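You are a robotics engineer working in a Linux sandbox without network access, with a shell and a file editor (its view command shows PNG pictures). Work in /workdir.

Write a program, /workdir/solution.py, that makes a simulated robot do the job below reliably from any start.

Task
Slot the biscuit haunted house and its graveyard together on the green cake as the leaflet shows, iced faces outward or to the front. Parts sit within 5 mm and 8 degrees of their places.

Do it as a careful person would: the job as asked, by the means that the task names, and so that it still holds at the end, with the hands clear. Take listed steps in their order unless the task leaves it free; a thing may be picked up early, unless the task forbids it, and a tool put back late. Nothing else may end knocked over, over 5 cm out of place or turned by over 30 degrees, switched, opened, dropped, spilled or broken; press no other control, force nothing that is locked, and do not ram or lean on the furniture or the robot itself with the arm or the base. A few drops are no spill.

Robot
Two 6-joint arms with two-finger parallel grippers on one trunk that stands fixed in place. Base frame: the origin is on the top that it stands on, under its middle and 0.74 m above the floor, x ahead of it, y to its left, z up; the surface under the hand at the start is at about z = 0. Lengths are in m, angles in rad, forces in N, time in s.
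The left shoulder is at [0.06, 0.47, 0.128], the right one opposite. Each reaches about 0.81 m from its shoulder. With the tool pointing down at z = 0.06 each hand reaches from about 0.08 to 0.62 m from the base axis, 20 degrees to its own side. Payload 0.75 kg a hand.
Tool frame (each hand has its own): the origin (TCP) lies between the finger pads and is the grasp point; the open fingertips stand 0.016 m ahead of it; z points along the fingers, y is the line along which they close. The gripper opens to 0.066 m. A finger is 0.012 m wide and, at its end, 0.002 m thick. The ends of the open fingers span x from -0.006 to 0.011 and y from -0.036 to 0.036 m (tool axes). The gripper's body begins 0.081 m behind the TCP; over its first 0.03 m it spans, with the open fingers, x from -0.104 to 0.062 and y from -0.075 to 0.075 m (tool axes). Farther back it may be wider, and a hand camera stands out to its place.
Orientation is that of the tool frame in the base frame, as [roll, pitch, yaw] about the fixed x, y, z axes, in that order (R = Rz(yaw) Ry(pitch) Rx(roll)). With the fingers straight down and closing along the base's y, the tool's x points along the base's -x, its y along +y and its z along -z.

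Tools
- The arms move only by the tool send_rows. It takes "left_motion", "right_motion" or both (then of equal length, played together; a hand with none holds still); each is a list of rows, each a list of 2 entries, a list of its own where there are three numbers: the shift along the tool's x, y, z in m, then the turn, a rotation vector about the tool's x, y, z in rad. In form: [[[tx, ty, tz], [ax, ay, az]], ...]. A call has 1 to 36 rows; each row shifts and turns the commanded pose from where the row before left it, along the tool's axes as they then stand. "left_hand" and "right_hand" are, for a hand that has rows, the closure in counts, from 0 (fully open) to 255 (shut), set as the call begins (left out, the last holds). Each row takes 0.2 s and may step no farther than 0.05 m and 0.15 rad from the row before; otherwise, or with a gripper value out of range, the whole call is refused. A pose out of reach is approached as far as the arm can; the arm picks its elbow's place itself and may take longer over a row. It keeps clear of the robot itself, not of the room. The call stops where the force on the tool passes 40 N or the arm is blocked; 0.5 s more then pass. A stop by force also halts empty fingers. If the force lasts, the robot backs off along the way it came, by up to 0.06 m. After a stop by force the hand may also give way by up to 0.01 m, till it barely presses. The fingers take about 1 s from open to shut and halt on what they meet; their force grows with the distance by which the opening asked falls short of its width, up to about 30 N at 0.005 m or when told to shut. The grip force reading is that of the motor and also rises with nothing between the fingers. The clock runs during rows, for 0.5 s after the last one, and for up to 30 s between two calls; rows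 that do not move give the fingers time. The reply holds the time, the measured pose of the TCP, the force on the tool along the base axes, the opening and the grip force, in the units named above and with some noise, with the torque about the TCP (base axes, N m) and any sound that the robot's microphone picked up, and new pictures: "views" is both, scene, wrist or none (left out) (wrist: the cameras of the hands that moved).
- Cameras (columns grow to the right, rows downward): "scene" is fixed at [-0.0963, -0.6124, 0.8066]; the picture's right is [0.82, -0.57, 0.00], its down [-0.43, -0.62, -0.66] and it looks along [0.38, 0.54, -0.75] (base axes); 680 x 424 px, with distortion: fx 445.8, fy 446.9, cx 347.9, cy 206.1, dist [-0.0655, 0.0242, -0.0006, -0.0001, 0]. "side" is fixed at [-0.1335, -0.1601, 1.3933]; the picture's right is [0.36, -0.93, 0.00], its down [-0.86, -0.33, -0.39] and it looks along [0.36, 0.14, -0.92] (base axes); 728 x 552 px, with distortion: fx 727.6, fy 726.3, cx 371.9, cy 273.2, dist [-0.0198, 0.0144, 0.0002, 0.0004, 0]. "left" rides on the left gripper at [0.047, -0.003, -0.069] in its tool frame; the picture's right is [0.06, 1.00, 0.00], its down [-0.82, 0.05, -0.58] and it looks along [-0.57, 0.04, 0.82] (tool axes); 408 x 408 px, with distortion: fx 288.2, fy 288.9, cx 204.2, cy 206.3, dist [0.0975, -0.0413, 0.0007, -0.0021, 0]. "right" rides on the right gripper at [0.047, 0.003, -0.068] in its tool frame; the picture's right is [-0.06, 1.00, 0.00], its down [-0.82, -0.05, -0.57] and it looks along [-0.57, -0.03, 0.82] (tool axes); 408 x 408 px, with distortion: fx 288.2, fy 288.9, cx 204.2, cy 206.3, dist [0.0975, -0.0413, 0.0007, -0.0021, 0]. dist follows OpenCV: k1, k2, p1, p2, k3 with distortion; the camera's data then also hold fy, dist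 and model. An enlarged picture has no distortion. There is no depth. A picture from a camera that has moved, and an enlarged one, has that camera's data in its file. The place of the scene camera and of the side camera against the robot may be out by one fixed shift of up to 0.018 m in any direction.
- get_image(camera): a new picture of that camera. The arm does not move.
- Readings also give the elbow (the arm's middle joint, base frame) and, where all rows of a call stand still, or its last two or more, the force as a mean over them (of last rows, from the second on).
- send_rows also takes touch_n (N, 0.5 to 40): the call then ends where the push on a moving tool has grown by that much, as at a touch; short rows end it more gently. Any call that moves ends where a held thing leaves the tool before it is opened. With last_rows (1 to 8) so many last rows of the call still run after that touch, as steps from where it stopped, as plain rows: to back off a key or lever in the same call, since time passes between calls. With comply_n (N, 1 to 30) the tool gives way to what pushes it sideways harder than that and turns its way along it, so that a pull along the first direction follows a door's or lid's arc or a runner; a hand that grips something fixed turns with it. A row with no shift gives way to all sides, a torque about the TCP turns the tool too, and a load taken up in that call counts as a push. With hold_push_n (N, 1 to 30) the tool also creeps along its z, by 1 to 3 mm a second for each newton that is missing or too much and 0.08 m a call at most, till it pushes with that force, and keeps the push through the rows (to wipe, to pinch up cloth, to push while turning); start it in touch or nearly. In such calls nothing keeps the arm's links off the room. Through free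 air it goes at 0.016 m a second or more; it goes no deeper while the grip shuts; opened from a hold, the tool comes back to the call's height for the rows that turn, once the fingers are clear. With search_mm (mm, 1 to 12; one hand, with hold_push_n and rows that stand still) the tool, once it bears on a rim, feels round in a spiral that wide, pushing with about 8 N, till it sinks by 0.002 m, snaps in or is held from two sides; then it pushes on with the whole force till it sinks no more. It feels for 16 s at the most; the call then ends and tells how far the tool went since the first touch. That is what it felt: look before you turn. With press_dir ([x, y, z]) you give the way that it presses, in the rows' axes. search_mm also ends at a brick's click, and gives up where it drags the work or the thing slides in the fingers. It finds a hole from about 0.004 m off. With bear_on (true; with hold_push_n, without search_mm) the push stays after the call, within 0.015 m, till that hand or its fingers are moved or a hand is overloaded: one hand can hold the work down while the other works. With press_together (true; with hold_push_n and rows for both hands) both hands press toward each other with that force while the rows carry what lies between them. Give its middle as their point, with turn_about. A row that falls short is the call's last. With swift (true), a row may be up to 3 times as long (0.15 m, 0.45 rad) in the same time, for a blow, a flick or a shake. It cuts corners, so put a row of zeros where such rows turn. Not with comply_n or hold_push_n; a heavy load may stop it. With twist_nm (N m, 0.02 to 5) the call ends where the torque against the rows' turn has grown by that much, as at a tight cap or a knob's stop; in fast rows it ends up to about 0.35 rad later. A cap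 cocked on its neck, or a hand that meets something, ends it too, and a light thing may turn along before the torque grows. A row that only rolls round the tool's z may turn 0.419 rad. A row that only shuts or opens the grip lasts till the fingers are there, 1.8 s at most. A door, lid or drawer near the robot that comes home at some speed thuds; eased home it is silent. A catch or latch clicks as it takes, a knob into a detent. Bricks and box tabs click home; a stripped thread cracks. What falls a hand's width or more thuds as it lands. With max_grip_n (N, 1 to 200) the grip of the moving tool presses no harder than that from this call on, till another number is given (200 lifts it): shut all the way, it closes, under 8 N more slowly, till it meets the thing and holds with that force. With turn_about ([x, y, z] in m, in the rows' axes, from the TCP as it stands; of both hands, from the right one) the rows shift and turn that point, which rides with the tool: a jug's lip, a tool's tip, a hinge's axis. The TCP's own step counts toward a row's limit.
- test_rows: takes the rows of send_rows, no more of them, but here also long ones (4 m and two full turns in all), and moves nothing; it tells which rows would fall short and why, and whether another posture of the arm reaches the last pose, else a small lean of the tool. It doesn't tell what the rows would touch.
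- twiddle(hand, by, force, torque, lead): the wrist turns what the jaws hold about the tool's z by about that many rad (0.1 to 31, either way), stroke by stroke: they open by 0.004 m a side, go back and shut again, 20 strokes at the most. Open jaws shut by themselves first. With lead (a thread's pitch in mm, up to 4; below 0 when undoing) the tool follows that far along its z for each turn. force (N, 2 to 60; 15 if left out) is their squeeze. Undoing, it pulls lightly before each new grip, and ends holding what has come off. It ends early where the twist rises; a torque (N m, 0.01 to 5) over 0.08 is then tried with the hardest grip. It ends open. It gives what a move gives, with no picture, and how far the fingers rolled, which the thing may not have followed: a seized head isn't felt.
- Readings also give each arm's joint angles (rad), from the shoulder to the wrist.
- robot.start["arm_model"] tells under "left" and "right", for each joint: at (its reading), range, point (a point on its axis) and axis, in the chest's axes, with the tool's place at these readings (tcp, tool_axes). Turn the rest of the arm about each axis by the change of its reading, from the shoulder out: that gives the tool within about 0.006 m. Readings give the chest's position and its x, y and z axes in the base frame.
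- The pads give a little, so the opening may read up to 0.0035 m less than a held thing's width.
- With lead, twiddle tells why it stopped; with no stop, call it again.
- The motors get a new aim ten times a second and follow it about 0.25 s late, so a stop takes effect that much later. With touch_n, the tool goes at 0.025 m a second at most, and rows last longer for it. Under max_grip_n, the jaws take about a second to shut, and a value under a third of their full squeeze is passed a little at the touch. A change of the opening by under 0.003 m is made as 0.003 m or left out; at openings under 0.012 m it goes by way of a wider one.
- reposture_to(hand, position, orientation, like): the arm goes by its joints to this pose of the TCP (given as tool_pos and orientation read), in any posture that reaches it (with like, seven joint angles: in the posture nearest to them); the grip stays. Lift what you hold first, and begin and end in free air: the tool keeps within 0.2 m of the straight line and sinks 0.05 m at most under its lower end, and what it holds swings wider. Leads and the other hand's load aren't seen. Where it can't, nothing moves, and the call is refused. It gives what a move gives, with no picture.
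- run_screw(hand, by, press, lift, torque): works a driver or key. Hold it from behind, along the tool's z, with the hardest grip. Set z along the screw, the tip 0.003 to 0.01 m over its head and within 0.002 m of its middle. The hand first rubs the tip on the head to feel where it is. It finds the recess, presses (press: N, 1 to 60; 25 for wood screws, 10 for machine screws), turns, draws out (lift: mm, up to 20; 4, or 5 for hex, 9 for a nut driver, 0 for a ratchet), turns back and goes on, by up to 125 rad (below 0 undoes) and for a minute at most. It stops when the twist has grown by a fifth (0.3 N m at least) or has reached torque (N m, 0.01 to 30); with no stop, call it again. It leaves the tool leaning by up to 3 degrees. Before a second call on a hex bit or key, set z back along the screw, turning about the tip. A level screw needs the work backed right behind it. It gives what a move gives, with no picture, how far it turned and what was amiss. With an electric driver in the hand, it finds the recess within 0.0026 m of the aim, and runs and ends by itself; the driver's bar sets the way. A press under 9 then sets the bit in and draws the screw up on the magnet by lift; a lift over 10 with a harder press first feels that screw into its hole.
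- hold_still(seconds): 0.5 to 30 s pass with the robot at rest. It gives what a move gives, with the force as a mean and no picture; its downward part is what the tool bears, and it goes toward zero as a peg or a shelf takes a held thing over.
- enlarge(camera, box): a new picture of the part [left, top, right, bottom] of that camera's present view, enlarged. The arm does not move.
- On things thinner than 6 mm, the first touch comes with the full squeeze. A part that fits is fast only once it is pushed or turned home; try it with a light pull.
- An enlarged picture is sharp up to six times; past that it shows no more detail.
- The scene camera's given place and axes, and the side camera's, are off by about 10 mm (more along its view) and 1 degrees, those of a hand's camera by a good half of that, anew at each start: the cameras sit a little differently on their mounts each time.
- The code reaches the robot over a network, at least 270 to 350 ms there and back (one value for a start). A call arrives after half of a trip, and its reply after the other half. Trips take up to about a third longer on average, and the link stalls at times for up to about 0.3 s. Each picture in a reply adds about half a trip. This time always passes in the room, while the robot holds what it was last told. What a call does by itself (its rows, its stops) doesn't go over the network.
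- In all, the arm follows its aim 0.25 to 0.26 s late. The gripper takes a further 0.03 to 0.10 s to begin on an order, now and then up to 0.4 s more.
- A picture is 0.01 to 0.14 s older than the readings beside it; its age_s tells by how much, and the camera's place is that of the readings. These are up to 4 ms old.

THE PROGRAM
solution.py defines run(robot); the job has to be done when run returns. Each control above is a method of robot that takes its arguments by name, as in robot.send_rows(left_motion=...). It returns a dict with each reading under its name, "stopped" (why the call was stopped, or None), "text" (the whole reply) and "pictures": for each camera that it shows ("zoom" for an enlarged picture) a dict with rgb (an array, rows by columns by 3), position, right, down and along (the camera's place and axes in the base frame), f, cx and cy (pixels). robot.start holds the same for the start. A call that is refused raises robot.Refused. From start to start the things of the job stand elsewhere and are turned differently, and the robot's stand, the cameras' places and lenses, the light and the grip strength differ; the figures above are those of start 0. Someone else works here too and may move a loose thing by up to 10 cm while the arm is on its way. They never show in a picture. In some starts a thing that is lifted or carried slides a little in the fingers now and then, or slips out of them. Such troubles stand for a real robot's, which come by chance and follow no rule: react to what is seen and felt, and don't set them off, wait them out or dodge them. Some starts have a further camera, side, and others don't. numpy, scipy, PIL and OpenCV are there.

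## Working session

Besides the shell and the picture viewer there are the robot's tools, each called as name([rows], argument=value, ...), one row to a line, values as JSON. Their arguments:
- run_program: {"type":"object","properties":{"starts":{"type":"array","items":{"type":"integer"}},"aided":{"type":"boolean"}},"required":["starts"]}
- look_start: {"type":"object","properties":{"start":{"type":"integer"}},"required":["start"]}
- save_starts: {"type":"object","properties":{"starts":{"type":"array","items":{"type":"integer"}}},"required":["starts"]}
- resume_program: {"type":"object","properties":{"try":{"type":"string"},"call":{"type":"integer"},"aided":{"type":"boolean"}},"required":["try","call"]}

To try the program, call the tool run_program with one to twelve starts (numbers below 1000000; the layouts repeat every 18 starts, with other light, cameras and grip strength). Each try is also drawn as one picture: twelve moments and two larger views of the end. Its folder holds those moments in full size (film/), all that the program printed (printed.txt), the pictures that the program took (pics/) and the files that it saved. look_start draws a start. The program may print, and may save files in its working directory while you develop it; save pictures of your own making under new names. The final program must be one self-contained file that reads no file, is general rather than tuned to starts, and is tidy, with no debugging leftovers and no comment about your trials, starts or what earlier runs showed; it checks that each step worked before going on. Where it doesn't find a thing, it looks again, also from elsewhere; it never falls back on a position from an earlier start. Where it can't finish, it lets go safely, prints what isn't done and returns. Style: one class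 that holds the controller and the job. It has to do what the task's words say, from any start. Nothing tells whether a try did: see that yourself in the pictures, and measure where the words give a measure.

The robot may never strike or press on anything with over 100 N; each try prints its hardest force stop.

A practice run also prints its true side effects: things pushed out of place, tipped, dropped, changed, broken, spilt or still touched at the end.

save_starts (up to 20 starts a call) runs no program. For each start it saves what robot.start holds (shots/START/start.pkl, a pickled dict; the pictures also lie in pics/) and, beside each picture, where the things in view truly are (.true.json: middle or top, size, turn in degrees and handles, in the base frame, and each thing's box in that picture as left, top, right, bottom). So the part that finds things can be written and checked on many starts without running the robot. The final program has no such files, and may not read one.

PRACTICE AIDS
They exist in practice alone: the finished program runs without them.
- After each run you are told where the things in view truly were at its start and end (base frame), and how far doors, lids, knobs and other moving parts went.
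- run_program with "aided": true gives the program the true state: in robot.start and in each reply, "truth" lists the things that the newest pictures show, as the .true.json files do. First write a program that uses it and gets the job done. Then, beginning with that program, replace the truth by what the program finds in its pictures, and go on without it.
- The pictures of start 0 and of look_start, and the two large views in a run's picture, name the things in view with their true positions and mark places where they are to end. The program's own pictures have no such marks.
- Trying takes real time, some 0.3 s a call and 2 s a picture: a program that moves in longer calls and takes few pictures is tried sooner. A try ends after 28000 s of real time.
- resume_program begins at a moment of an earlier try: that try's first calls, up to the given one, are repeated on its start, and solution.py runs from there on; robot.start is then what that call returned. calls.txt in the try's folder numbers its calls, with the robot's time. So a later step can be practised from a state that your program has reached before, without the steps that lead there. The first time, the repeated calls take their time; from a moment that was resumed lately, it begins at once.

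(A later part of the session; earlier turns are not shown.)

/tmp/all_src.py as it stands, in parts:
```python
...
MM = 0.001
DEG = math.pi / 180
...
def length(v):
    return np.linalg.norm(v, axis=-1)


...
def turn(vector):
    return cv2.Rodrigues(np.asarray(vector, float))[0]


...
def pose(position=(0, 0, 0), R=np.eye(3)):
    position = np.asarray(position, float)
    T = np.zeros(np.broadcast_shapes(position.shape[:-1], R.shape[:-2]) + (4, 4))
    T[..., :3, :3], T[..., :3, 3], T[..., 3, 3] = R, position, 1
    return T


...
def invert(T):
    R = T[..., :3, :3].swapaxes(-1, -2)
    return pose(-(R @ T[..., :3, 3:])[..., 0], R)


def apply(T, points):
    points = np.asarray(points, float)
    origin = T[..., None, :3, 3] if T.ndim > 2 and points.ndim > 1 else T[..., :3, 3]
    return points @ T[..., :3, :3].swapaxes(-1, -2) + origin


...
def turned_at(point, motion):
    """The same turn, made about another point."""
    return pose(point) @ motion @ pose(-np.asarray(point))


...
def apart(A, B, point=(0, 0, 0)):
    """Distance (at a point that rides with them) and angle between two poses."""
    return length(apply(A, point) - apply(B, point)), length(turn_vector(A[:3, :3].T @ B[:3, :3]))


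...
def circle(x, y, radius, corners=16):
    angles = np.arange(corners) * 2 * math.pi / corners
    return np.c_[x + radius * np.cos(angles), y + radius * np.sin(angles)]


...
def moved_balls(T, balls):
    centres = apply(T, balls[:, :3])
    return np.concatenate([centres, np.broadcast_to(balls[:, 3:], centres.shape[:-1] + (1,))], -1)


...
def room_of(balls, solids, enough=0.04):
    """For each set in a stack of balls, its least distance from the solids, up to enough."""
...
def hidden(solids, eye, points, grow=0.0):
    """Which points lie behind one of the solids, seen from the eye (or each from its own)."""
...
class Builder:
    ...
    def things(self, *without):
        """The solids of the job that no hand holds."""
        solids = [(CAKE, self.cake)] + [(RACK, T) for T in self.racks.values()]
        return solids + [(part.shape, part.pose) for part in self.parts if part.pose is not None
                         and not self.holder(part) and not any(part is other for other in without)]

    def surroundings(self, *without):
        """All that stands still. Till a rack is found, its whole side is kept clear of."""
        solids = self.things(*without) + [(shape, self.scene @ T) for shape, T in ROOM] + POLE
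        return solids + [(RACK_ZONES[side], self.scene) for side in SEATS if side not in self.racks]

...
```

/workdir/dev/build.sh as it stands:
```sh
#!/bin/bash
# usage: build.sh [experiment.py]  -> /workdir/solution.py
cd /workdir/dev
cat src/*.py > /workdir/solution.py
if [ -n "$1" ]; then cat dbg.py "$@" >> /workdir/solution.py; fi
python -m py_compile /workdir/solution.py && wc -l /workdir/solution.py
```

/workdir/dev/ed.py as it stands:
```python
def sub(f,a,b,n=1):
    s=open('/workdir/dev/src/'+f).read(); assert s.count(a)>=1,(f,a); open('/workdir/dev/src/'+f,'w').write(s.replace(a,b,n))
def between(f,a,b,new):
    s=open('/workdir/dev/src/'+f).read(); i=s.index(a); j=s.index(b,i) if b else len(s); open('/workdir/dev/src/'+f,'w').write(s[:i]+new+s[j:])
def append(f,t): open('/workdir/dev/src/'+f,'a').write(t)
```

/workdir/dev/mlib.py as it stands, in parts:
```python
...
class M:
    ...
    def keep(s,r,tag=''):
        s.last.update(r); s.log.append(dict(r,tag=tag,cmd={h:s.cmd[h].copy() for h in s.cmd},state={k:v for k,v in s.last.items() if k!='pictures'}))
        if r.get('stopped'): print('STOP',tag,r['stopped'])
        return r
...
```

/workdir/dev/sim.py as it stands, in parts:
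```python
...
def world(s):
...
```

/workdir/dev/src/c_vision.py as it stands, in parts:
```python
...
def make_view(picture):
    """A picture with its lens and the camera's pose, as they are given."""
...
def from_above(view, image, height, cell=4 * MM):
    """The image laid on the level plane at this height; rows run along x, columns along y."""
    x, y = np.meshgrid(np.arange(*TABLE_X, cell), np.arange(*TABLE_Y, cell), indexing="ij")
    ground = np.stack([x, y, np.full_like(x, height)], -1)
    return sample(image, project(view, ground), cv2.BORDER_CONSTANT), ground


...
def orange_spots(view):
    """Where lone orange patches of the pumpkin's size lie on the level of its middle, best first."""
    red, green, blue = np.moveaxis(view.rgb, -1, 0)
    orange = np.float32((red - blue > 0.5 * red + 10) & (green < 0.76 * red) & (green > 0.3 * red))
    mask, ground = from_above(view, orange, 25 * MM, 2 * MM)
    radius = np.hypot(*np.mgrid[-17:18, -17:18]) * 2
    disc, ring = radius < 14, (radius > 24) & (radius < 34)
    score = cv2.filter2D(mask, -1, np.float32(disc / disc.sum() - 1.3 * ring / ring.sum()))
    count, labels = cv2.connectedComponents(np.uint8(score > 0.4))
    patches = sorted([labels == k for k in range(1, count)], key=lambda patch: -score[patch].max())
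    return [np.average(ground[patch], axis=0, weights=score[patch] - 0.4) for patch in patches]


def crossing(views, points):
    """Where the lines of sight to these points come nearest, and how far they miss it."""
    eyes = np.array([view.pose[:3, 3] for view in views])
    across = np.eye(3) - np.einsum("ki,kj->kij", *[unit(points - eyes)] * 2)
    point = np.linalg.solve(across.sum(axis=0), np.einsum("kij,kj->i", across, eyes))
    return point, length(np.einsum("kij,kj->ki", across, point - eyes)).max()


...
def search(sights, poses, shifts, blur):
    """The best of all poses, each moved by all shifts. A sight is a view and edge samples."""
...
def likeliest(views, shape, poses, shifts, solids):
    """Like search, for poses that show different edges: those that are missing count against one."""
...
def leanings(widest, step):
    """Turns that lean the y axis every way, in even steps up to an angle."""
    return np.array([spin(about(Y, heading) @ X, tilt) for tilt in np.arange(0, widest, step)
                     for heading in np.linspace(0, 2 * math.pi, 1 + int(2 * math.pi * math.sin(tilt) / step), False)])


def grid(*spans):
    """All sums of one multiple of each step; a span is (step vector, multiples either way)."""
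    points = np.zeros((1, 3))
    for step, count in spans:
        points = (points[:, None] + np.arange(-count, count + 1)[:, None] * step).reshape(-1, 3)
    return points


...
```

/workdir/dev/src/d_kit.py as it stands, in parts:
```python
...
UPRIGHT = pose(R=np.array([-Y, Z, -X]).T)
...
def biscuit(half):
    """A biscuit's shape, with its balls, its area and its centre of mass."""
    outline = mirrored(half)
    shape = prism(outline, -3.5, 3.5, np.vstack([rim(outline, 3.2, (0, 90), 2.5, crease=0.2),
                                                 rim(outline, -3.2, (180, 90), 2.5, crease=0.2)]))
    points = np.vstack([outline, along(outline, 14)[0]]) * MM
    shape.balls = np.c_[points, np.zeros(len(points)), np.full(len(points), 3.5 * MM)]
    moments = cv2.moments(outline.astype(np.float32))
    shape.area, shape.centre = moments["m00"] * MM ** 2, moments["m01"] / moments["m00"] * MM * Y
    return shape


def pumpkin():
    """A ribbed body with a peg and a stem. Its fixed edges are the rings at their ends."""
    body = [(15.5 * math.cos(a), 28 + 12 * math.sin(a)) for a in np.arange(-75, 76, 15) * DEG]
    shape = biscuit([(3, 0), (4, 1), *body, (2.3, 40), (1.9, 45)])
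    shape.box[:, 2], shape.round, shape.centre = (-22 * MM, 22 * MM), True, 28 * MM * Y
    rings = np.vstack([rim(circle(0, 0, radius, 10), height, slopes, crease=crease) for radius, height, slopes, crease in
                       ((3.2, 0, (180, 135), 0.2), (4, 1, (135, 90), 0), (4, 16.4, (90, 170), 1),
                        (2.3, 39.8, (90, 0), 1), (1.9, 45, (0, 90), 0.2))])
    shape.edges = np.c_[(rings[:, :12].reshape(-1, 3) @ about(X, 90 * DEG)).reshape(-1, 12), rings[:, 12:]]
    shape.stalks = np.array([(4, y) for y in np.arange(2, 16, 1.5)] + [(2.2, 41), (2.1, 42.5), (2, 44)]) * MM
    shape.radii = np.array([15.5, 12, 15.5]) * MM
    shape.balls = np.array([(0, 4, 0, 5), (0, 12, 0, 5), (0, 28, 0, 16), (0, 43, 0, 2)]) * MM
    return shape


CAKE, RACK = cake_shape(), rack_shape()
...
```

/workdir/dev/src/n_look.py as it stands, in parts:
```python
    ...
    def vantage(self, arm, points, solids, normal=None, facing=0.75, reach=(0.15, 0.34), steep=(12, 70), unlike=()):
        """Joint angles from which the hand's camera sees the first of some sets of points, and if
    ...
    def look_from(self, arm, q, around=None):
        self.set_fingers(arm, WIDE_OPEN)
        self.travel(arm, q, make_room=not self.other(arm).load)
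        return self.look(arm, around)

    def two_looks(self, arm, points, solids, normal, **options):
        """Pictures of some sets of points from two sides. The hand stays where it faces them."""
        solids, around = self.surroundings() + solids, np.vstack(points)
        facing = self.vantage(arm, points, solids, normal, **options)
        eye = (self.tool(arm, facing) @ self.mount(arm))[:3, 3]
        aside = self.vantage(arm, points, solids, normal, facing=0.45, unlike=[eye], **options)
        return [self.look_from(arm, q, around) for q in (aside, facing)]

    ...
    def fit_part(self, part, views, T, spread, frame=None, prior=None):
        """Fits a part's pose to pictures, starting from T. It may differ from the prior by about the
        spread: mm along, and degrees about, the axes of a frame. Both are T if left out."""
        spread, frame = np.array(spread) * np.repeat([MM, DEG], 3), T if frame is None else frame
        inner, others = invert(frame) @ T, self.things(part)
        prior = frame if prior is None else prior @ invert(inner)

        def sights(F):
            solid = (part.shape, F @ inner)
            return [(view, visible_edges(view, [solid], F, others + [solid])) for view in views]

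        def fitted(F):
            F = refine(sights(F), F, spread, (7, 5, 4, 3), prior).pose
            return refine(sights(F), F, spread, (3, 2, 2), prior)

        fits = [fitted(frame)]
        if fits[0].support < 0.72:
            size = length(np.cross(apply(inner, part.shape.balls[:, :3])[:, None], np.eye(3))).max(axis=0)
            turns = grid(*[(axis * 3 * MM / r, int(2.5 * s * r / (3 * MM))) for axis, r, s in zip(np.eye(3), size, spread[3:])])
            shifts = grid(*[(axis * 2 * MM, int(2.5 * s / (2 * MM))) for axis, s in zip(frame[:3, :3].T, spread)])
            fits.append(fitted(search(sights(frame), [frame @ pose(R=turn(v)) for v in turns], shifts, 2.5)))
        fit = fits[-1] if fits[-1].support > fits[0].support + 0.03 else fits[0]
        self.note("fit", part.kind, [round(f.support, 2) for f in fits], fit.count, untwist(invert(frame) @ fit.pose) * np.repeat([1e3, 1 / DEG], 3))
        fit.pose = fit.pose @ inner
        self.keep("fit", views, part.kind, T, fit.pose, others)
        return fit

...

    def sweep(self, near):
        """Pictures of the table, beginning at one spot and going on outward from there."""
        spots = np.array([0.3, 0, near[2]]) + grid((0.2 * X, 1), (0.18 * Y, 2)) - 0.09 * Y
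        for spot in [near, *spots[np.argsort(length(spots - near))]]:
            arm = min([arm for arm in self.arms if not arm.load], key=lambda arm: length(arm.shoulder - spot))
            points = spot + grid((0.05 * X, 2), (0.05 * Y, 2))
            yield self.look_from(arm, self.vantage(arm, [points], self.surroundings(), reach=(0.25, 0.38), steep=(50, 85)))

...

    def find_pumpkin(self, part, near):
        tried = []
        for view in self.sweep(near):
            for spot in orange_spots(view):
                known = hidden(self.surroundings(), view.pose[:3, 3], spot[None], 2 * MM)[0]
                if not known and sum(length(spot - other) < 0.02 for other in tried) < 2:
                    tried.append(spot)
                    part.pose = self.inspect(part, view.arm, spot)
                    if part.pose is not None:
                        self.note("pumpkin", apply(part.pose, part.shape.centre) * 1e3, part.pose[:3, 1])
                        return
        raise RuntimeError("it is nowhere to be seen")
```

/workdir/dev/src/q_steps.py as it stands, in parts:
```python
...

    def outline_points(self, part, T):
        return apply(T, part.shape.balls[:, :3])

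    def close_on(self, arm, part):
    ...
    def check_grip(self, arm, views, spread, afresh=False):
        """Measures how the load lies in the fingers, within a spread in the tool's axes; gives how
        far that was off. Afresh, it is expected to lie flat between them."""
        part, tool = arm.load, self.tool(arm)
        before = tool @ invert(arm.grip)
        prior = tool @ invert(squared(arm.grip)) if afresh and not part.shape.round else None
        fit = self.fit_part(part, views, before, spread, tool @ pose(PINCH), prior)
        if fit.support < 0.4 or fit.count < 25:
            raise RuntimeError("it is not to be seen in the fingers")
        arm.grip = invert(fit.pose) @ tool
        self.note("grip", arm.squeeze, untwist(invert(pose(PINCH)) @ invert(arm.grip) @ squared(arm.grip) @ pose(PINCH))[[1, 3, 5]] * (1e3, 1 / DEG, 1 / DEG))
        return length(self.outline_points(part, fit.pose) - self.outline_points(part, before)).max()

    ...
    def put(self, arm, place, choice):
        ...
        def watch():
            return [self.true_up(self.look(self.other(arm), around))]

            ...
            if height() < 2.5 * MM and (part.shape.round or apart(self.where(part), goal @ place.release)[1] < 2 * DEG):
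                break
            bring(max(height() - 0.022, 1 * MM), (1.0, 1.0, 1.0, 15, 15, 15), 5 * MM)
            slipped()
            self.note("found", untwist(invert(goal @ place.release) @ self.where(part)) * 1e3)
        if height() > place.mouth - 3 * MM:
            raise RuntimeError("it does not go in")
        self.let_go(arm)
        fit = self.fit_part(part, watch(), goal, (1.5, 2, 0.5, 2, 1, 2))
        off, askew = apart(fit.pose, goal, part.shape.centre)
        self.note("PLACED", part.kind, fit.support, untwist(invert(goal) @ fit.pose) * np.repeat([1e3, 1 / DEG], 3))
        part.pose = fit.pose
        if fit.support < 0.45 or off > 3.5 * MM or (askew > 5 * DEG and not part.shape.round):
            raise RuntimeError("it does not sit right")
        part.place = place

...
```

```bash
cd /workdir/dev; python - <<'E'
from ed import *
between('c_vision.py','    red, green, blue = np.moveaxis(view.rgb, -1, 0)','    count, labels','''    red, green, blue = np.moveaxis(view.rgb, -1, 0)
    radius = np.hypot(*np.mgrid[-17:18, -17:18]) * 2
    disc, ring, score = radius < 14, (radius > 24) & (radius < 34), 0
    for most_blue, most_green in ((0.35, 0.66), (0.5, 0.76), (0.7, 0.87)):
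        orange = (blue < most_blue * red - 10) & (green < most_green * red) & (green > 0.3 * red)
        mask, ground = from_above(view, np.float32(orange), 25 * MM, 2 * MM)
        score = np.maximum(score, cv2.filter2D(mask, -1, np.float32(disc / disc.sum() - 1.3 * ring / ring.sum())))
''')
sub('d_kit.py','''    moments = cv2.moments(outline''','''    shape.marks = shape.balls[:, :3]
    moments = cv2.moments(outline''')
sub('d_kit.py','''(0, 43, 0, 2)]) * MM
''','''(0, 43, 0, 2)]) * MM
    shape.marks = np.array([(x, y, z) for radius, y in ((4, 0), (4, 4), (4, 8), (4, 12), (16, 28))
                            for x, z in circle(0, 0, radius + 1, 6)] + [(0, 46, 0)]) * MM
''')
sub('q_steps.py','''    def outline_points(self, part, T):
        return apply(T, part.shape.balls[:, :3])
''','''    def outline_points(self, part, T):
        return apply(T, part.shape.marks)
''')
between('n_look.py','''        fits = [fitted(frame)]''','''        fit = fits[-1] if''','''        fits = [fitted(frame)]
        if fits[0].support < 0.72 or part.shape.round:
            shifts = grid(*[(axis * 2 * MM, int(2.5 * s / (2 * MM))) for axis, s in zip(frame[:3, :3].T, spread)])
            if part.shape.round:
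                poses = T @ turned_at(part.shape.centre, leanings(2.5 * spread[3:].max(), 6 * DEG))
                fits.append(fitted(likeliest(views, part.shape, poses, shifts, others) @ invert(inner)))
            else:
                size = length(np.cross(apply(inner, part.shape.marks)[:, None], np.eye(3))).max(axis=0)
                turns = grid(*[(axis * 3 * MM / r, int(2.5 * s * r / (3 * MM))) for axis, r, s in zip(np.eye(3), size, spread[3:])])
                fits.append(fitted(search(sights(frame), [frame @ pose(R=turn(v)) for v in turns], shifts, 2.5)))
''')
between('n_look.py','''    def sweep(self, near):''','''    def find_pumpkin''','''    def sweep(self, likely):
        """Pictures of the table: of some likely spots, and then of all the rest, twice over."""
        spots = np.array([0.3, -0.09, 25 * MM]) + grid((0.16 * X, 2), (0.18 * Y, 2))
        spots = list(spots[np.argsort(length(spots - likely[0]))])
        for spot in likely + spots + spots:
            arm = min([arm for arm in self.arms if not arm.load], key=lambda arm: length(arm.shoulder - spot))
            points = spot + grid((0.04 * X, 2), (0.04 * Y, 2))
            try:
                yield self.look_from(arm, self.vantage(arm, [points], self.surroundings(), reach=(0.25, 0.4), steep=(40, 85)))
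            except RuntimeError as trouble:
                print(f"no view of a spot: {trouble}")

    def inspect(self, part, arm, spot):
        """Looks at an orange spot from two sides; the pumpkin's pose if it is there, else None."""
        shape = part.shape
        points = spot + grid((0.025 * X, 1), (0.025 * Y, 1), (0.015 * Z, 1))
        views = self.two_looks(arm, [points], [], None, reach=(0.17, 0.3), steep=(25, 70))
        found = [min(orange_spots(view), key=lambda other: length(other - spot), default=None) for view in views]
        self.keep("spot", views, part.kind, pose(spot), pose(spot), [])
        if any(point is None for point in found):
            return None
        centre, miss = crossing(views, np.array(found))
        poses = pose(centre) @ UPRIGHT @ leanings(180 * DEG, 7 * DEG) @ pose(-shape.centre)
        poses = poses[abs(room_of(moved_balls(poses, shape.balls), self.surroundings())) < 5 * MM]
        self.note("spot", spot * 1e3, centre * 1e3, miss * 1e3, len(poses))
        if miss > 4 * MM or not len(poses):
            return None
        T = likeliest(views, shape, poses, grid(*[(1.5 * MM * axis, 1) for axis in np.eye(3)]), self.things())
        fit = self.fit_part(part, views, T, (2, 2, 2, 4, 1, 4), T @ pose(shape.centre))
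        return fit.pose if fit.support > 0.45 else None

''')
between('n_look.py','''    def find_pumpkin''',None,'''    def loose_spots(self, view):
        """The orange spots in a picture that are not on a known thing."""
        solids = self.surroundings()
        return [spot for spot in orange_spots(view) if not hidden(solids, view.pose[:3, 3], spot[None], 2 * MM)[0]]

    def find_pumpkin(self, part, near):
        overview = make_view(self.robot.get_image(camera="scene")["pictures"]["scene"])
        likely, tried = sorted(self.loose_spots(overview), key=lambda spot: length(spot - near))[:2], []
        self.note("likely", np.array(likely) * 1e3)
        for view in self.sweep(likely + [near]):
            for spot in self.loose_spots(view):
                if sum(length(spot - other) < 0.02 for other in tried) < 3:
                    tried.append(spot)
                    part.pose = self.inspect(part, view.arm, spot)
                    if part.pose is not None:
                        self.note("pumpkin", apply(part.pose, part.shape.centre) * 1e3, part.pose[:3, 1])
                        return
        raise RuntimeError("it is nowhere to be seen")
''')
E
python t8.py; python - <<'E'
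import sys; sys.path.insert(0,'/workdir/dev')
from sim import *
for s in range(18):
  b=world(s); p=b.parts[-1]; c=p.pose[:3,3].copy(); p.pose=None
  st=pickle.load(open(f'/workdir/shots/{s}/start.pkl','rb'))
  sp=b.loose_spots(make_view(st['pictures']['scene']))
  print(s,' '.join('*%d'%(length(p[:2]-c[:2])*1e3) if length(p[:2]-c[:2])<.05 else '(%.2f,%.2f)'%tuple(p[:2]) for p in sp))
E
```

```text
0 scene *9 (0.54,-0.54) (0.21,-0.22) (0.54,-0.03) (0.43,0.31) (0.52,-0.71) (0.50,0.49) (0.19,0.29) (0.19,0.41) (0.46,0.39) (0.19,0.35) (0.30,0.48) (0.29,0.38) (0.28,0.26) (0.39,-0.24) (0.31,-0.26) (0.47,-0.57) (0.19,0.21) (0.30,0.32) (0.44,-0.43) (0.46,-0.35) (0.44,-0.21) (0.21,-0.36) (0.41,-0.57) (0.41,-0.54) (0.24,0.44) (0.37,-0.30) (0.69,-0.03) | side (0.52,-0.61) (0.74,0.08) *19 (0.26,-0.68) (0.38,-0.37) (0.45,0.30) (0.27,-0.33) (0.30,0.32) (0.29,0.28) (0.30,0.41) (0.55,-0.05) (0.20,0.22) (0.30,0.45) (0.20,0.40) (0.75,-0.04) (0.48,-0.56) (0.20,0.28) (0.36,-0.25) (0.20,0.34) (0.22,-0.35) (0.38,-0.43) (0.48,-0.29) (0.29,0.25) (0.44,0.37) (0.35,0.44) (0.22,-0.23) (0.29,0.37) (0.48,-0.38) (0.22,-0.29) (0.44,-0.55) (0.46,-0.44) (0.41,0.43) (0.44,-0.59) (0.32,-0.30) (0.43,0.23) (0.26,-0.22) (0.24,0.22) (0.24,0.44) | right (0.56,-0.02) (0.45,-0.23) (0.30,-0.19) (0.37,-0.28) (0.31,-0.26) (0.45,-0.20) (0.30,-0.25)
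1 scene *14 (0.49,0.52) (0.46,-0.21) (0.28,0.42) (0.52,-0.67) (0.46,0.43) (0.41,0.33) (0.55,-0.46) (0.52,0.02) (0.18,0.37) (0.26,-0.31) (0.31,0.54) (0.51,-0.35) (0.45,-0.54) (0.40,-0.21) (0.26,0.30) (0.19,0.46) (0.17,0.26) (0.53,-0.33) (0.40,-0.54) (0.28,0.37) (0.60,-0.24) (0.32,-0.21) (0.24,0.49) (0.42,-0.37) (0.26,-0.43) (0.51,-0.21) (0.40,-0.51) | side *20 (0.69,0.15) (0.49,-0.53) (0.23,-0.60) (0.26,-0.25) (0.31,-0.20) (0.36,-0.32) (0.44,-0.48) (0.69,0.03) (0.26,-0.20) (0.40,0.33) (0.27,0.46) (0.25,0.34) (0.52,-0.34) (0.26,0.38) (0.42,-0.32) (0.51,-0.26) (0.41,-0.51) (0.43,-0.22) (0.38,0.26) (0.27,0.50) (0.24,0.30) (0.15,0.29) (0.16,0.34) (0.17,0.46) (0.37,0.48) (0.17,0.41) (0.50,0.02) (0.42,-0.27) (0.26,0.42) (0.52,-0.29) (0.22,0.50) (0.42,-0.30) | right (0.52,0.04) (0.58,-0.35)
2 scene (0.49,-0.16) (0.43,-0.34) (0.62,0.24) (0.60,-0.60) (0.62,0.35) (0.46,-0.75) (0.43,0.09) (0.38,0.59) (0.15,-0.53) (0.33,0.43) (0.05,-0.14) (0.11,0.55) (0.19,0.40) (0.10,0.43) (0.59,-0.72) (0.33,-0.13) (0.22,-0.22) (0.44,-0.56) (0.30,-0.23) (0.21,0.62) (0.10,0.49) (0.37,-0.40) (0.20,0.50) (0.36,0.52) (0.34,-0.45) (0.10,0.36) (0.06,-0.22) (0.61,0.12) (0.32,-0.42) (0.44,-0.66) (0.18,-0.30) (0.15,0.57) (0.21,0.57) (0.29,-0.34) (0.19,-0.53) (0.10,-0.29) | side *8 (0.60,0.04) (0.34,-0.09) (0.40,-0.50) (0.21,-0.52) (0.49,0.08) (0.60,0.15) (0.35,-0.20) (0.27,0.45) (0.54,0.27) (0.23,-0.09) (0.28,0.58) (0.59,-0.08) (0.54,-0.03) (0.24,-0.31) (0.13,-0.31) (0.42,0.47) (0.42,-0.38) (0.42,0.39) (0.39,-0.44) (0.44,0.61) (0.36,-0.30) (0.47,-0.59) (0.28,-0.09) (0.39,-0.38) (0.43,0.57) | right *32 (0.37,-0.18) (0.73,0.00) (0.53,0.10) (0.72,0.15) (0.75,0.05) (0.25,-0.12)
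3 scene *41 (0.46,-0.71) (0.26,0.43) (0.23,0.30) (0.40,0.32) (0.49,-0.38) (0.44,-0.36) (0.29,-0.63) (0.38,-0.43) (0.47,-0.50) (0.34,-0.26) (0.29,-0.23) (0.63,0.03) (0.33,-0.41) (0.20,0.45) (0.29,-0.30) (0.27,-0.71) (0.44,0.44) (0.32,-0.33) (0.34,-0.23) (0.49,-0.56) (0.19,0.32) (0.25,-0.71) (0.40,-0.26) (0.51,-0.29) | side *26 (0.52,-0.51) (0.72,0.22) (0.72,0.11) (0.22,-0.64) (0.21,-0.23) (0.51,0.03) (0.25,0.38) (0.45,-0.55) (0.37,0.29) (0.32,-0.34) (0.51,-0.69) (0.13,0.26) (0.48,-0.35) (0.40,-0.24) (0.26,0.44) (0.14,0.32) (0.17,0.44) (0.23,0.31) (0.15,0.38) (0.22,0.27) (0.45,-0.22) (0.23,-0.44) (0.48,-0.27) (0.40,-0.55) (0.46,-0.43) (0.41,-0.52) (0.45,-0.51) (0.46,-0.36) (0.40,0.42) (0.35,0.20) (0.28,0.49) (0.22,0.47) | right (0.49,-0.36) (0.52,0.07) (0.45,-0.22) (0.39,-0.18) (0.50,-0.26) (0.25,-0.19) (0.26,-0.25)
4 scene *23 (0.49,-0.47) (0.72,0.30) (0.72,0.18) (0.51,0.02) (0.35,-0.24) (0.44,-0.30) (0.28,0.40) (0.50,-0.67) (0.45,0.44) (0.18,0.33) (0.66,-0.75) (0.72,0.04) (0.18,0.43) (0.27,0.28) (0.28,0.34) (0.45,-0.53) (0.28,0.52) (0.46,-0.19) (0.28,0.47) (0.63,0.03) (0.18,0.23) (0.40,-0.33) (0.19,-0.28) (0.34,-0.34) (0.22,0.46) (0.30,-0.20) (0.40,-0.54) (0.23,-0.60) (0.38,0.24) (0.41,-0.50) (0.40,-0.17) (0.19,-0.40) | side *4 (0.25,-0.61) (0.33,0.30) (0.29,0.26) (0.42,-0.57) (0.43,0.37) (0.28,0.43) (0.61,0.14) (0.47,-0.53) (0.44,-0.28) (0.62,0.02) (0.22,-0.38) (0.22,0.36) (0.43,-0.50) (0.22,0.24) (0.47,-0.49) (0.45,0.24) (0.45,0.45) (0.22,-0.24) (0.38,0.46) | right (0.55,0.00) (0.45,-0.28) (0.71,0.04) (0.74,-0.10) (0.58,-0.11) (0.38,-0.24) (0.43,-0.23) (0.31,-0.16) (0.75,-0.05) (0.31,-0.21)
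5 scene *13 (0.44,-0.35) (0.32,0.40) (0.47,0.42) (0.45,0.54) (0.60,0.22) (0.43,-0.29) (0.42,-0.26) (0.46,-0.43) (0.23,-0.44) (0.24,-0.23) (0.50,0.25) (0.45,-0.21) (0.60,0.09) (0.28,0.30) (0.22,-0.29) | side *28 (0.70,0.06) (0.49,0.46) (0.71,-0.06) (0.22,-0.34) (0.34,-0.40) (0.50,0.40) (0.33,0.33) (0.31,0.42) (0.27,0.49) (0.23,0.27) (0.32,0.29) (0.41,-0.55) (0.44,-0.30) (0.23,0.32) (0.36,-0.20) (0.22,0.45) (0.44,-0.35) (0.23,0.38) (0.41,-0.51) (0.32,0.37) (0.42,0.50) (0.33,-0.25) (0.45,-0.52) (0.35,0.27) (0.18,-0.28) (0.42,-0.40) (0.18,-0.35) | right (0.55,-0.08) (0.31,-0.22) (0.45,-0.30) (0.72,0.10) (0.41,-0.21)
6 scene *25 (0.47,-0.51) (0.65,0.31) (0.41,0.45) (0.44,-0.28) (0.37,0.40) (0.21,0.41) (0.28,-0.20) (0.41,0.36) (0.24,-0.26) (0.29,0.29) (0.24,0.24) (0.47,-0.53) | side *18 (0.43,0.36) (0.43,0.44) (0.24,-0.60) (0.49,0.51) (0.32,0.54) (0.55,0.54) (0.32,0.50) (0.61,-0.43) (0.28,0.30) (0.32,0.42) (0.32,0.37) (0.28,0.43) (0.49,0.43) (0.45,-0.30) (0.58,-0.18) (0.50,-0.27) (0.28,0.35) (0.27,0.48) (0.52,0.47) | right (0.39,-0.18)
7 scene *18 (0.43,0.32) (0.47,0.49) (0.58,-0.54) (0.19,0.31) (0.18,0.37) (0.43,-0.56) (0.20,0.25) (0.29,0.25) (0.30,0.48) (0.39,-0.41) (0.32,0.32) (0.28,-0.37) (0.45,-0.42) (0.28,-0.30) (0.47,0.39) (0.57,-0.39) (0.42,0.39) (0.20,0.19) (0.31,0.36) (0.27,0.36) (0.42,0.21) (0.64,-0.30) | side *28 (0.49,-0.61) (0.70,0.08) (0.31,0.49) (0.17,0.37) (0.27,0.32) (0.50,0.01) (0.33,0.40) (0.28,0.28) (0.52,-0.31) (0.69,-0.04) (0.36,-0.26) (0.41,-0.54) (0.44,0.38) (0.43,-0.41) (0.31,-0.37) (0.26,-0.23) (0.43,0.43) (0.23,-0.68) (0.18,0.31) (0.39,0.50) (0.42,0.45) (0.18,0.27) (0.27,0.44) (0.49,-0.42) (0.22,0.35) (0.36,-0.31) (0.29,0.27) (0.43,0.35) (0.41,-0.50) | right (0.40,-0.31) (0.52,-0.01)
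8 scene *10 (0.56,-0.75) (0.73,-0.63) (0.44,-0.41) (0.22,0.42) (0.46,0.44) (0.14,-0.14) (0.34,0.63) (0.53,0.62) (0.26,-0.51) (0.22,-0.21) (0.50,0.52) (0.22,0.48) (0.31,0.40) (0.22,0.35) (0.17,-0.23) (0.20,-0.16) (0.26,-0.15) (0.45,-0.15) (0.54,0.09) (0.33,0.47) (0.34,0.59) (0.54,-0.55) (0.46,-0.09) (0.56,-0.36) (0.28,0.57) (0.29,-0.52) (0.22,0.54) (0.47,-0.08) | side (0.70,0.24) (0.50,-0.43) *5 (0.25,-0.51) (0.38,-0.12) (0.45,0.44) (0.40,-0.19) (0.47,0.51) (0.29,0.39) (0.30,0.44) (0.30,0.50) (0.31,0.57) (0.52,0.07) | right (0.55,-0.38) (0.44,-0.42) (0.60,-0.37)
9 scene *16 (0.57,-0.50) (0.47,0.33) (0.54,-0.72) (0.49,-0.31) (0.56,-0.02) (0.23,0.37) (0.35,0.53) (0.52,0.44) (0.57,0.56) (0.42,-0.42) (0.32,0.28) (0.35,-0.34) (0.35,0.36) (0.43,-0.56) (0.18,-0.44) (0.44,0.55) (0.27,-0.23) (0.23,0.22) (0.43,-0.59) (0.45,-0.36) (0.36,-0.52) (0.72,0.01) (0.47,0.41) (0.29,0.46) (0.52,0.52) (0.43,0.50) | side *20 (0.51,-0.60) (0.26,-0.64) (0.74,0.11) (0.17,-0.37) (0.75,-0.01) (0.46,-0.56) (0.44,-0.35) (0.32,0.33) (0.33,0.46) (0.23,-0.32) (0.23,0.26) (0.33,0.37) (0.47,0.31) (0.32,0.29) (0.43,-0.51) (0.33,0.50) (0.23,-0.19) (0.41,-0.43) (0.64,0.20) (0.35,-0.45) (0.46,0.41) (0.32,0.42) (0.56,-0.02) (0.43,0.48) (0.23,0.32) (0.24,0.45) (0.23,0.39) | right (0.34,-0.29) (0.57,-0.01) (0.30,-0.26) (0.41,-0.32)
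10 scene *37 (0.50,-0.48) (0.68,-0.75) (0.40,0.34) (0.45,0.50) (0.30,-0.30) (0.45,-0.40) (0.26,0.50) (0.16,0.26) (0.27,0.45) (0.26,0.26) (0.27,-0.35) (0.35,-0.59) (0.15,0.32) (0.29,0.33) (0.20,-0.38) (0.16,-0.70) (0.37,-0.43) (0.29,0.38) (0.24,0.38) (0.44,0.38) (0.25,0.30) (0.23,0.42) (0.25,-0.42) (0.55,-0.27) (0.38,0.41) (0.17,0.20) (0.49,-0.37) (0.21,0.21) (0.43,0.44) (0.22,-0.68) (0.19,-0.65) (0.20,-0.36) | side *5 (0.20,-0.66) (0.28,0.30) (0.25,0.42) (0.38,-0.65) (0.47,-0.35) (0.24,-0.24) (0.40,0.49) (0.42,-0.57) (0.55,0.01) (0.19,0.35) (0.18,0.41) (0.28,-0.36) (0.36,-0.25) (0.21,0.29) (0.42,-0.52) (0.44,0.29) (0.46,-0.23) (0.42,0.35) (0.49,-0.44) (0.24,0.25) (0.39,-0.52) (0.31,-0.31) (0.38,-0.58) (0.33,0.48) | right (0.41,-0.26) (0.34,-0.23) (0.48,-0.03)
11 scene *8 (0.54,-0.49) (0.74,0.25) (0.49,0.49) (0.26,-0.24) (0.21,0.31) (0.20,0.42) (0.48,-0.53) (0.20,0.36) (0.31,0.33) (0.54,0.02) (0.46,-0.30) (0.30,0.40) (0.21,0.24) (0.30,0.51) (0.33,-0.19) (0.32,-0.26) (0.47,0.42) (0.30,0.47) (0.30,0.28) (0.24,0.46) (0.44,-0.50) (0.22,-0.37) (0.38,-0.19) (0.44,-0.53) (0.43,0.36) (0.45,-0.37) (0.47,-0.49) | side (0.40,-0.57) *27 (0.26,0.33) (0.26,0.46) (0.41,-0.25) (0.41,0.41) (0.24,-0.57) (0.44,-0.48) (0.59,0.12) (0.42,-0.45) (0.26,0.28) (0.21,-0.20) (0.44,-0.13) (0.43,0.29) (0.23,-0.62) (0.20,0.33) (0.21,-0.61) (0.42,0.50) (0.20,0.39) (0.30,-0.22) (0.19,0.46) (0.23,-0.13) (0.20,-0.30) (0.30,-0.23) (0.22,0.49) | right (0.44,-0.16) (0.54,0.00) (0.71,-0.12) (0.52,-0.32) (0.37,-0.25) (0.25,-0.16)
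12 scene *19 (0.53,-0.51) (0.36,-0.29) (0.28,0.40) (0.53,0.02) (0.36,-0.40) (0.41,-0.38) (0.27,0.34) (0.26,0.28) (0.46,-0.35) (0.18,0.25) (0.47,-0.54) (0.42,-0.51) (0.21,-0.38) (0.47,0.50) (0.20,-0.30) (0.29,0.46) (0.43,-0.54) (0.20,-0.34) (0.34,0.23) (0.37,0.51) (0.29,0.53) (0.44,0.42) | side *4 (0.26,0.38) (0.25,-0.61) (0.27,0.46) (0.44,-0.57) (0.19,0.29) (0.64,0.13) (0.18,0.35) (0.43,-0.31) (0.41,0.38) (0.40,0.28) (0.64,0.02) (0.22,-0.22) (0.45,-0.40) (0.43,-0.19) (0.47,-0.48) (0.44,-0.48) (0.23,0.51) (0.20,0.48) (0.44,0.49) (0.53,0.02) | right (0.34,-0.24) (0.56,0.04)
13 scene *22 (0.74,0.36) (0.43,0.51) (0.53,0.11) (0.18,0.58) (0.20,0.46) (0.46,0.59) (0.19,0.52) (0.75,0.23) (0.29,0.44) (0.46,-0.17) (0.28,0.68) (0.47,0.69) (0.28,0.56) (0.51,-0.55) (0.36,-0.14) (0.21,0.39) (0.20,-0.06) (0.28,0.63) (0.30,0.50) (0.22,0.62) (0.75,0.11) (0.37,-0.08) (0.38,-0.05) (0.47,-0.09) (0.20,-0.16) (0.21,-0.11) (0.43,-0.05) (0.44,-0.26) (0.25,-0.05) | side *4 (0.51,-0.44) (0.72,0.22) (0.62,0.30) (0.55,0.08) (0.72,-0.02) (0.53,0.28) (0.72,0.10) (0.25,-0.51) (0.63,0.09) (0.55,-0.02) (0.62,0.19) (0.48,0.53) (0.64,0.01) (0.54,0.18) (0.22,0.38) (0.20,0.60) (0.22,-0.06) (0.31,0.45) (0.47,-0.13) (0.31,0.49) (0.30,0.58) (0.30,0.62) (0.31,0.42) (0.38,-0.17) (0.47,-0.21) (0.30,0.54) (0.22,0.42) (0.48,-0.39) (0.41,0.63) (0.43,-0.39) (0.22,-0.27) (0.46,-0.06) (0.46,0.48) (0.46,-0.28) (0.46,0.41) (0.21,0.49) (0.20,0.56) (0.22,-0.18) (0.20,0.54) | right (0.47,-0.41) (0.54,-0.36) (0.43,-0.38) (0.59,-0.35) (0.51,-0.57) (0.43,-0.41)
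14 scene (0.45,-0.37) (0.61,-0.65) (0.66,0.32) (0.45,0.60) (0.23,-0.19) (0.36,-0.45) (0.17,-0.20) (0.40,0.41) (0.40,-0.15) (0.27,0.59) (0.30,-0.16) (0.43,0.51) (0.37,-0.26) (0.17,0.30) (0.17,-0.59) (0.28,-0.28) (0.20,-0.57) (0.46,0.01) (0.16,0.37) (0.26,0.48) (0.17,-0.55) (0.16,0.49) (0.21,0.52) (0.25,0.35) (0.16,0.43) (0.27,0.44) (0.26,0.54) (0.43,0.47) | side *11 (0.62,0.14) (0.19,-0.55) (0.39,-0.23) (0.41,0.36) (0.29,-0.21) (0.41,-0.51) (0.27,0.55) (0.41,-0.44) (0.37,-0.47) (0.37,-0.43) (0.27,0.41) (0.18,-0.22) (0.33,0.46) (0.47,0.01) (0.38,-0.12) (0.27,0.46) (0.38,-0.33) (0.15,-0.32) (0.63,0.02) (0.22,-0.25) (0.23,-0.20) (0.22,0.57) (0.27,0.50) (0.19,0.35) (0.27,0.50) | right (0.38,-0.34) (0.46,-0.48) (0.38,-0.45) (0.44,-0.44) (0.38,-0.48)
15 scene *23 (0.41,0.49) (0.54,0.17) (0.54,-0.54) (0.46,0.66) (0.23,-0.08) (0.17,0.44) (0.44,0.57) (0.16,0.57) (0.16,0.50) (0.26,0.42) (0.65,0.45) (0.43,-0.38) (0.67,0.16) (0.55,-0.35) (0.27,0.61) (0.40,-0.16) (0.26,0.66) (0.18,0.38) (0.35,0.66) (0.27,0.54) (0.23,-0.18) (0.47,-0.08) (0.20,0.61) (0.48,-0.36) (0.48,-0.21) (0.23,-0.13) (0.23,-0.29) (0.28,0.48) (0.53,0.37) (0.47,-0.29) (0.28,-0.07) | side *8 (0.71,0.13) (0.71,0.25) (0.49,-0.46) (0.62,0.34) (0.25,-0.51) (0.69,0.01) (0.53,0.12) (0.62,0.04) (0.42,0.45) (0.47,-0.17) (0.43,0.54) (0.27,0.55) (0.48,-0.25) (0.27,0.43) (0.27,0.47) (0.27,0.59) (0.53,0.33) (0.61,0.24) (0.27,0.39) (0.60,0.13) (0.19,0.36) (0.38,-0.20) (0.47,-0.10) (0.23,-0.30) (0.42,-0.38) (0.27,0.52) (0.42,0.37) (0.23,-0.08) (0.43,-0.43) | right (0.52,-0.59) (0.43,-0.32) (0.47,-0.43) (0.53,-0.36) (0.42,-0.43) (0.59,-0.32) (0.61,-0.35) (0.63,-0.33) (0.43,-0.38)
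16 scene *9 (0.42,-0.39) (0.26,-0.50) (0.41,0.55) (0.26,0.47) (0.41,-0.18) (0.26,0.61) (0.42,-0.11) (0.60,0.29) (0.21,0.39) (0.24,-0.04) (0.21,-0.11) (0.21,-0.25) (0.43,0.39) (0.43,-0.26) (0.23,-0.50) (0.44,-0.05) | side *15 (0.52,-0.39) (0.30,0.55) (0.24,-0.03) (0.49,0.64) (0.44,0.48) (0.19,-0.05) (0.47,0.56) (0.46,-0.41) (0.34,-0.21) (0.42,-0.38) (0.20,0.39) (0.35,-0.15) (0.53,0.09) (0.44,-0.19) (0.37,-0.05) (0.42,-0.41) (0.20,0.53) (0.25,0.62) (0.20,0.59) (0.30,0.49) (0.35,0.61) (0.20,0.47) (0.31,0.67) (0.35,-0.04) (0.28,0.43) (0.36,-0.10) (0.30,0.62) (0.43,0.38) | right (0.48,-0.14) (0.73,-0.04) (0.53,0.07) (0.35,-0.17) (0.71,0.10) (0.26,-0.05) (0.43,-0.12) (0.43,-0.06)
17 scene *13 (0.52,-0.54) (0.36,-0.43) (0.53,0.37) (0.22,-0.29) (0.25,0.41) (0.38,0.47) (0.26,0.28) (0.26,0.34) (0.38,0.32) (0.39,0.37) (0.35,0.26) (0.26,0.22) (0.37,-0.55) (0.28,-0.26) (0.23,-0.64) (0.48,-0.72) (0.34,0.39) (0.31,-0.36) (0.31,0.44) (0.31,-0.42) (0.26,-0.39) (0.48,-0.41) (0.31,-0.39) (0.34,0.43) (0.34,0.30) (0.54,-0.33) | side *17 (0.19,-0.65) (0.40,-0.63) (0.59,0.02) (0.43,-0.38) (0.29,-0.44) (0.47,0.35) (0.47,0.41) (0.41,-0.28) (0.34,-0.45) (0.59,-0.10) (0.29,-0.28) (0.46,0.48) (0.37,-0.56) (0.46,-0.04) (0.37,-0.51) (0.40,-0.51) (0.34,-0.41) (0.42,-0.46) (0.41,-0.56) (0.28,-0.25) (0.26,0.47) (0.34,-0.42) (0.24,0.37) | right (0.48,-0.04) (0.69,-0.13) (0.30,-0.25) (0.41,-0.32) (0.64,-0.15)
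0 *9 (0.21,-0.22) (0.19,0.29) (0.19,0.41) (0.19,0.35) (0.19,0.21) (0.44,-0.43) (0.44,-0.21) (0.21,-0.36) (0.41,-0.54) (0.24,0.44)
1 *14 (0.41,0.33) (0.18,0.37) (0.26,-0.31) (0.40,-0.21) (0.26,0.30) (0.19,0.46) (0.17,0.26) (0.24,0.49) (0.42,-0.37) (0.26,-0.43)
2 (0.49,-0.16) (0.43,0.09) (0.38,0.59) (0.15,-0.53) (0.33,0.43) (0.05,-0.14) (0.11,0.55) (0.19,0.40) (0.10,0.43) (0.33,-0.13) (0.22,-0.22) (0.21,0.62) (0.10,0.49) (0.10,0.36) (0.06,-0.22) (0.18,-0.30) (0.15,0.57) (0.29,-0.34) (0.10,-0.29)
3 *41 (0.26,0.43) (0.23,0.30) (0.40,0.32) (0.49,-0.38) (0.44,-0.36) (0.38,-0.43) (0.47,-0.50) (0.34,-0.26) (0.29,-0.23) (0.33,-0.41) (0.20,0.45) (0.44,0.44) (0.32,-0.33) (0.34,-0.23) (0.49,-0.56) (0.19,0.32)
4 *23 (0.44,-0.30) (0.28,0.40) (0.18,0.33) (0.18,0.43) (0.27,0.28) (0.28,0.34) (0.28,0.52) (0.28,0.47) (0.18,0.23) (0.19,-0.28) (0.38,0.24) (0.40,-0.17) (0.19,-0.40)
5 *13 (0.46,-0.43) (0.23,-0.44) (0.24,-0.23) (0.45,-0.21) (0.28,0.30) (0.22,-0.29)
6 *25 (0.41,0.45) (0.44,-0.28) (0.28,-0.20) (0.41,0.36) (0.24,-0.26) (0.29,0.29) (0.24,0.24)
7 *18 (0.19,0.31) (0.18,0.37) (0.20,0.25) (0.29,0.25) (0.39,-0.41) (0.28,-0.37) (0.45,-0.42) (0.28,-0.30) (0.20,0.19) (0.27,0.36) (0.42,0.21)
8 *22 (0.34,0.63) (0.31,0.40) (0.22,0.35) (0.20,-0.16) (0.26,-0.15) (0.33,0.47) (0.28,0.57)
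9 *16 (0.47,0.33) (0.35,0.53) (0.52,0.44) (0.57,0.56) (0.32,0.28) (0.35,-0.34) (0.35,0.36) (0.18,-0.44) (0.44,0.55) (0.27,-0.23) (0.23,0.22) (0.36,-0.52) (0.29,0.46) (0.43,0.50)
10 *37 (0.45,0.50) (0.26,0.50) (0.16,0.26) (0.26,0.26) (0.15,0.32) (0.20,-0.38) (0.37,-0.43) (0.29,0.38) (0.25,-0.42) (0.38,0.41) (0.17,0.20) (0.21,0.21) (0.20,-0.36)
11 *8 (0.26,-0.24) (0.21,0.31) (0.20,0.42) (0.20,0.36) (0.21,0.24) (0.33,-0.19) (0.32,-0.26) (0.24,0.46) (0.22,-0.37) (0.38,-0.19) (0.43,0.36) (0.45,-0.37)
12 *19 (0.36,-0.40) (0.41,-0.38) (0.27,0.34) (0.26,0.28) (0.18,0.25) (0.21,-0.38) (0.20,-0.30) (0.29,0.46) (0.20,-0.34) (0.34,0.23) (0.29,0.53)
13 *22 (0.43,0.51) (0.18,0.58) (0.20,0.46) (0.19,0.52) (0.28,0.68) (0.47,0.69) (0.21,0.39) (0.20,-0.06) (0.22,0.62) (0.38,-0.05) (0.20,-0.16) (0.21,-0.11) (0.43,-0.05) (0.44,-0.26) (0.25,-0.05)
14 (0.40,0.41) (0.27,0.59) (0.37,-0.26) (0.17,0.30) (0.16,0.37) (0.26,0.48) (0.16,0.49) (0.25,0.35) (0.16,0.43) (0.26,0.54)
15 *23 (0.46,0.66) (0.23,-0.08) (0.17,0.44) (0.16,0.57) (0.16,0.50) (0.26,0.66) (0.18,0.38) (0.35,0.66) (0.23,-0.18) (0.47,-0.08) (0.20,0.61) (0.23,-0.13) (0.23,-0.29) (0.47,-0.29) (0.28,-0.07)
16 *17 (0.21,0.39) (0.24,-0.04) (0.21,-0.11) (0.21,-0.25) (0.43,0.39) (0.43,-0.26) (0.44,-0.05)
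17 *13 (0.36,-0.43) (0.22,-0.29) (0.38,0.47) (0.38,0.32) (0.39,0.37) (0.35,0.26) (0.26,0.22) (0.28,-0.26) (0.34,0.39) (0.31,-0.36) (0.31,0.44) (0.31,-0.42) (0.26,-0.39) (0.31,-0.39)
```

```bash
cd /workdir/dev; python - <<'E'
from ed import *
sub('c_vision.py','((0.35, 0.66), (0.5, 0.76), (0.7, 0.87))','((0.5, 0.76), (0.7, 0.87))')
between('n_look.py','''        overview = make_view(self.robot.get_image(camera="scene")''','''                if sum(length(spot''','''        overviews = [make_view(self.robot.get_image(camera=name)["pictures"][name])
                     for name in ("side", "scene") if name in self.robot.start["pictures"]]
        likely, tried = [spot for view in overviews for spot in self.loose_spots(view)[:1]], []
        self.note("likely", np.array(likely) * 1e3)
        for view in self.sweep(likely + [near]):
            for spot in self.loose_spots(view)[:2]:
''')
sub('q_steps.py','''        before = tool @ invert(arm.grip)
        prior =''','''        before = tool @ invert(arm.grip)
        if part.shape.round:
            spread = (2, 1, 2, 8, 12, 8) if afresh else (1, 0.5, 1, 3, 3, 3)
        prior =''')
sub('q_steps.py','''        fit = self.fit_part(part, watch(), goal, (1.5, 2, 0.5, 2, 1, 2))
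        off, askew = apart(fit.pose, goal, part.shape.centre)
''','''        fit = self.fit_part(part, watch(), goal, (1.5, 2, 0.5, 2, 1, 2))
        off, askew = apart(fit.pose, goal, part.shape.centre)
''')
E
cat x10.py; python - <<'E'
import sys; sys.path.insert(0,'/workdir/dev')
from sim import *
out=[]
for s in range(18):
  b=world(s); p=b.parts[-1]; c=p.pose[:3,3].copy(); p.pose=None
  st=pickle.load(open(f'/workdir/shots/{s}/start.pkl','rb'))
  out.append(str(s)+' '+' '.join('*%d'%(length(p[:2]-c[:2])*1e3) if length(p[:2]-c[:2])<.05 else '(%.2f,%.2f)'%tuple(p[:2]) for cam in ('side','scene') for p in b.loose_spots(make_view(st['pictures'][cam]))[:1]))
print(' | '.join(out))
E
```

```text
ONLY = ['pumpkin']
def run(robot):
    b = make(robot)
    try:
        b.prepare()
        for place in LEAFLET:
            if all(p.place for p in b.parts if p.kind in place.on) and (not ONLY or place.kind in ONLY):
                b.note('=====', place.kind)
                if not b.fill(place):
                    b.note('FAILED', place.kind); print('FAILED', place.kind)
                    if any(arm.load for arm in b.arms): break
        b.recover()
        for arm in b.arms: b.park(arm)
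    except Exception: traceback.print_exc(file=_LOG); print(traceback.format_exc()[-600:])
    finish(b)
0 *19 *9 | 1 *20 *14 | 2 (0.34,-0.09) (0.49,-0.16) | 3 *26 *41 | 4 *4 *23 | 5 *28 *13 | 6 *18 *25 | 7 (0.31,0.49) *18 | 8 *14 *22 | 9 *20 *16 | 10 *5 *37 | 11 *27 *8 | 12 *4 *19 | 13 *4 *22 | 14 *11 (0.40,0.41) | 15 *8 *23 | 16 *19 *17 | 17 *17 *13
```

```bash
cd /workdir/dev; ./build.sh x10.py
```

```text
1818 /workdir/solution.py
```

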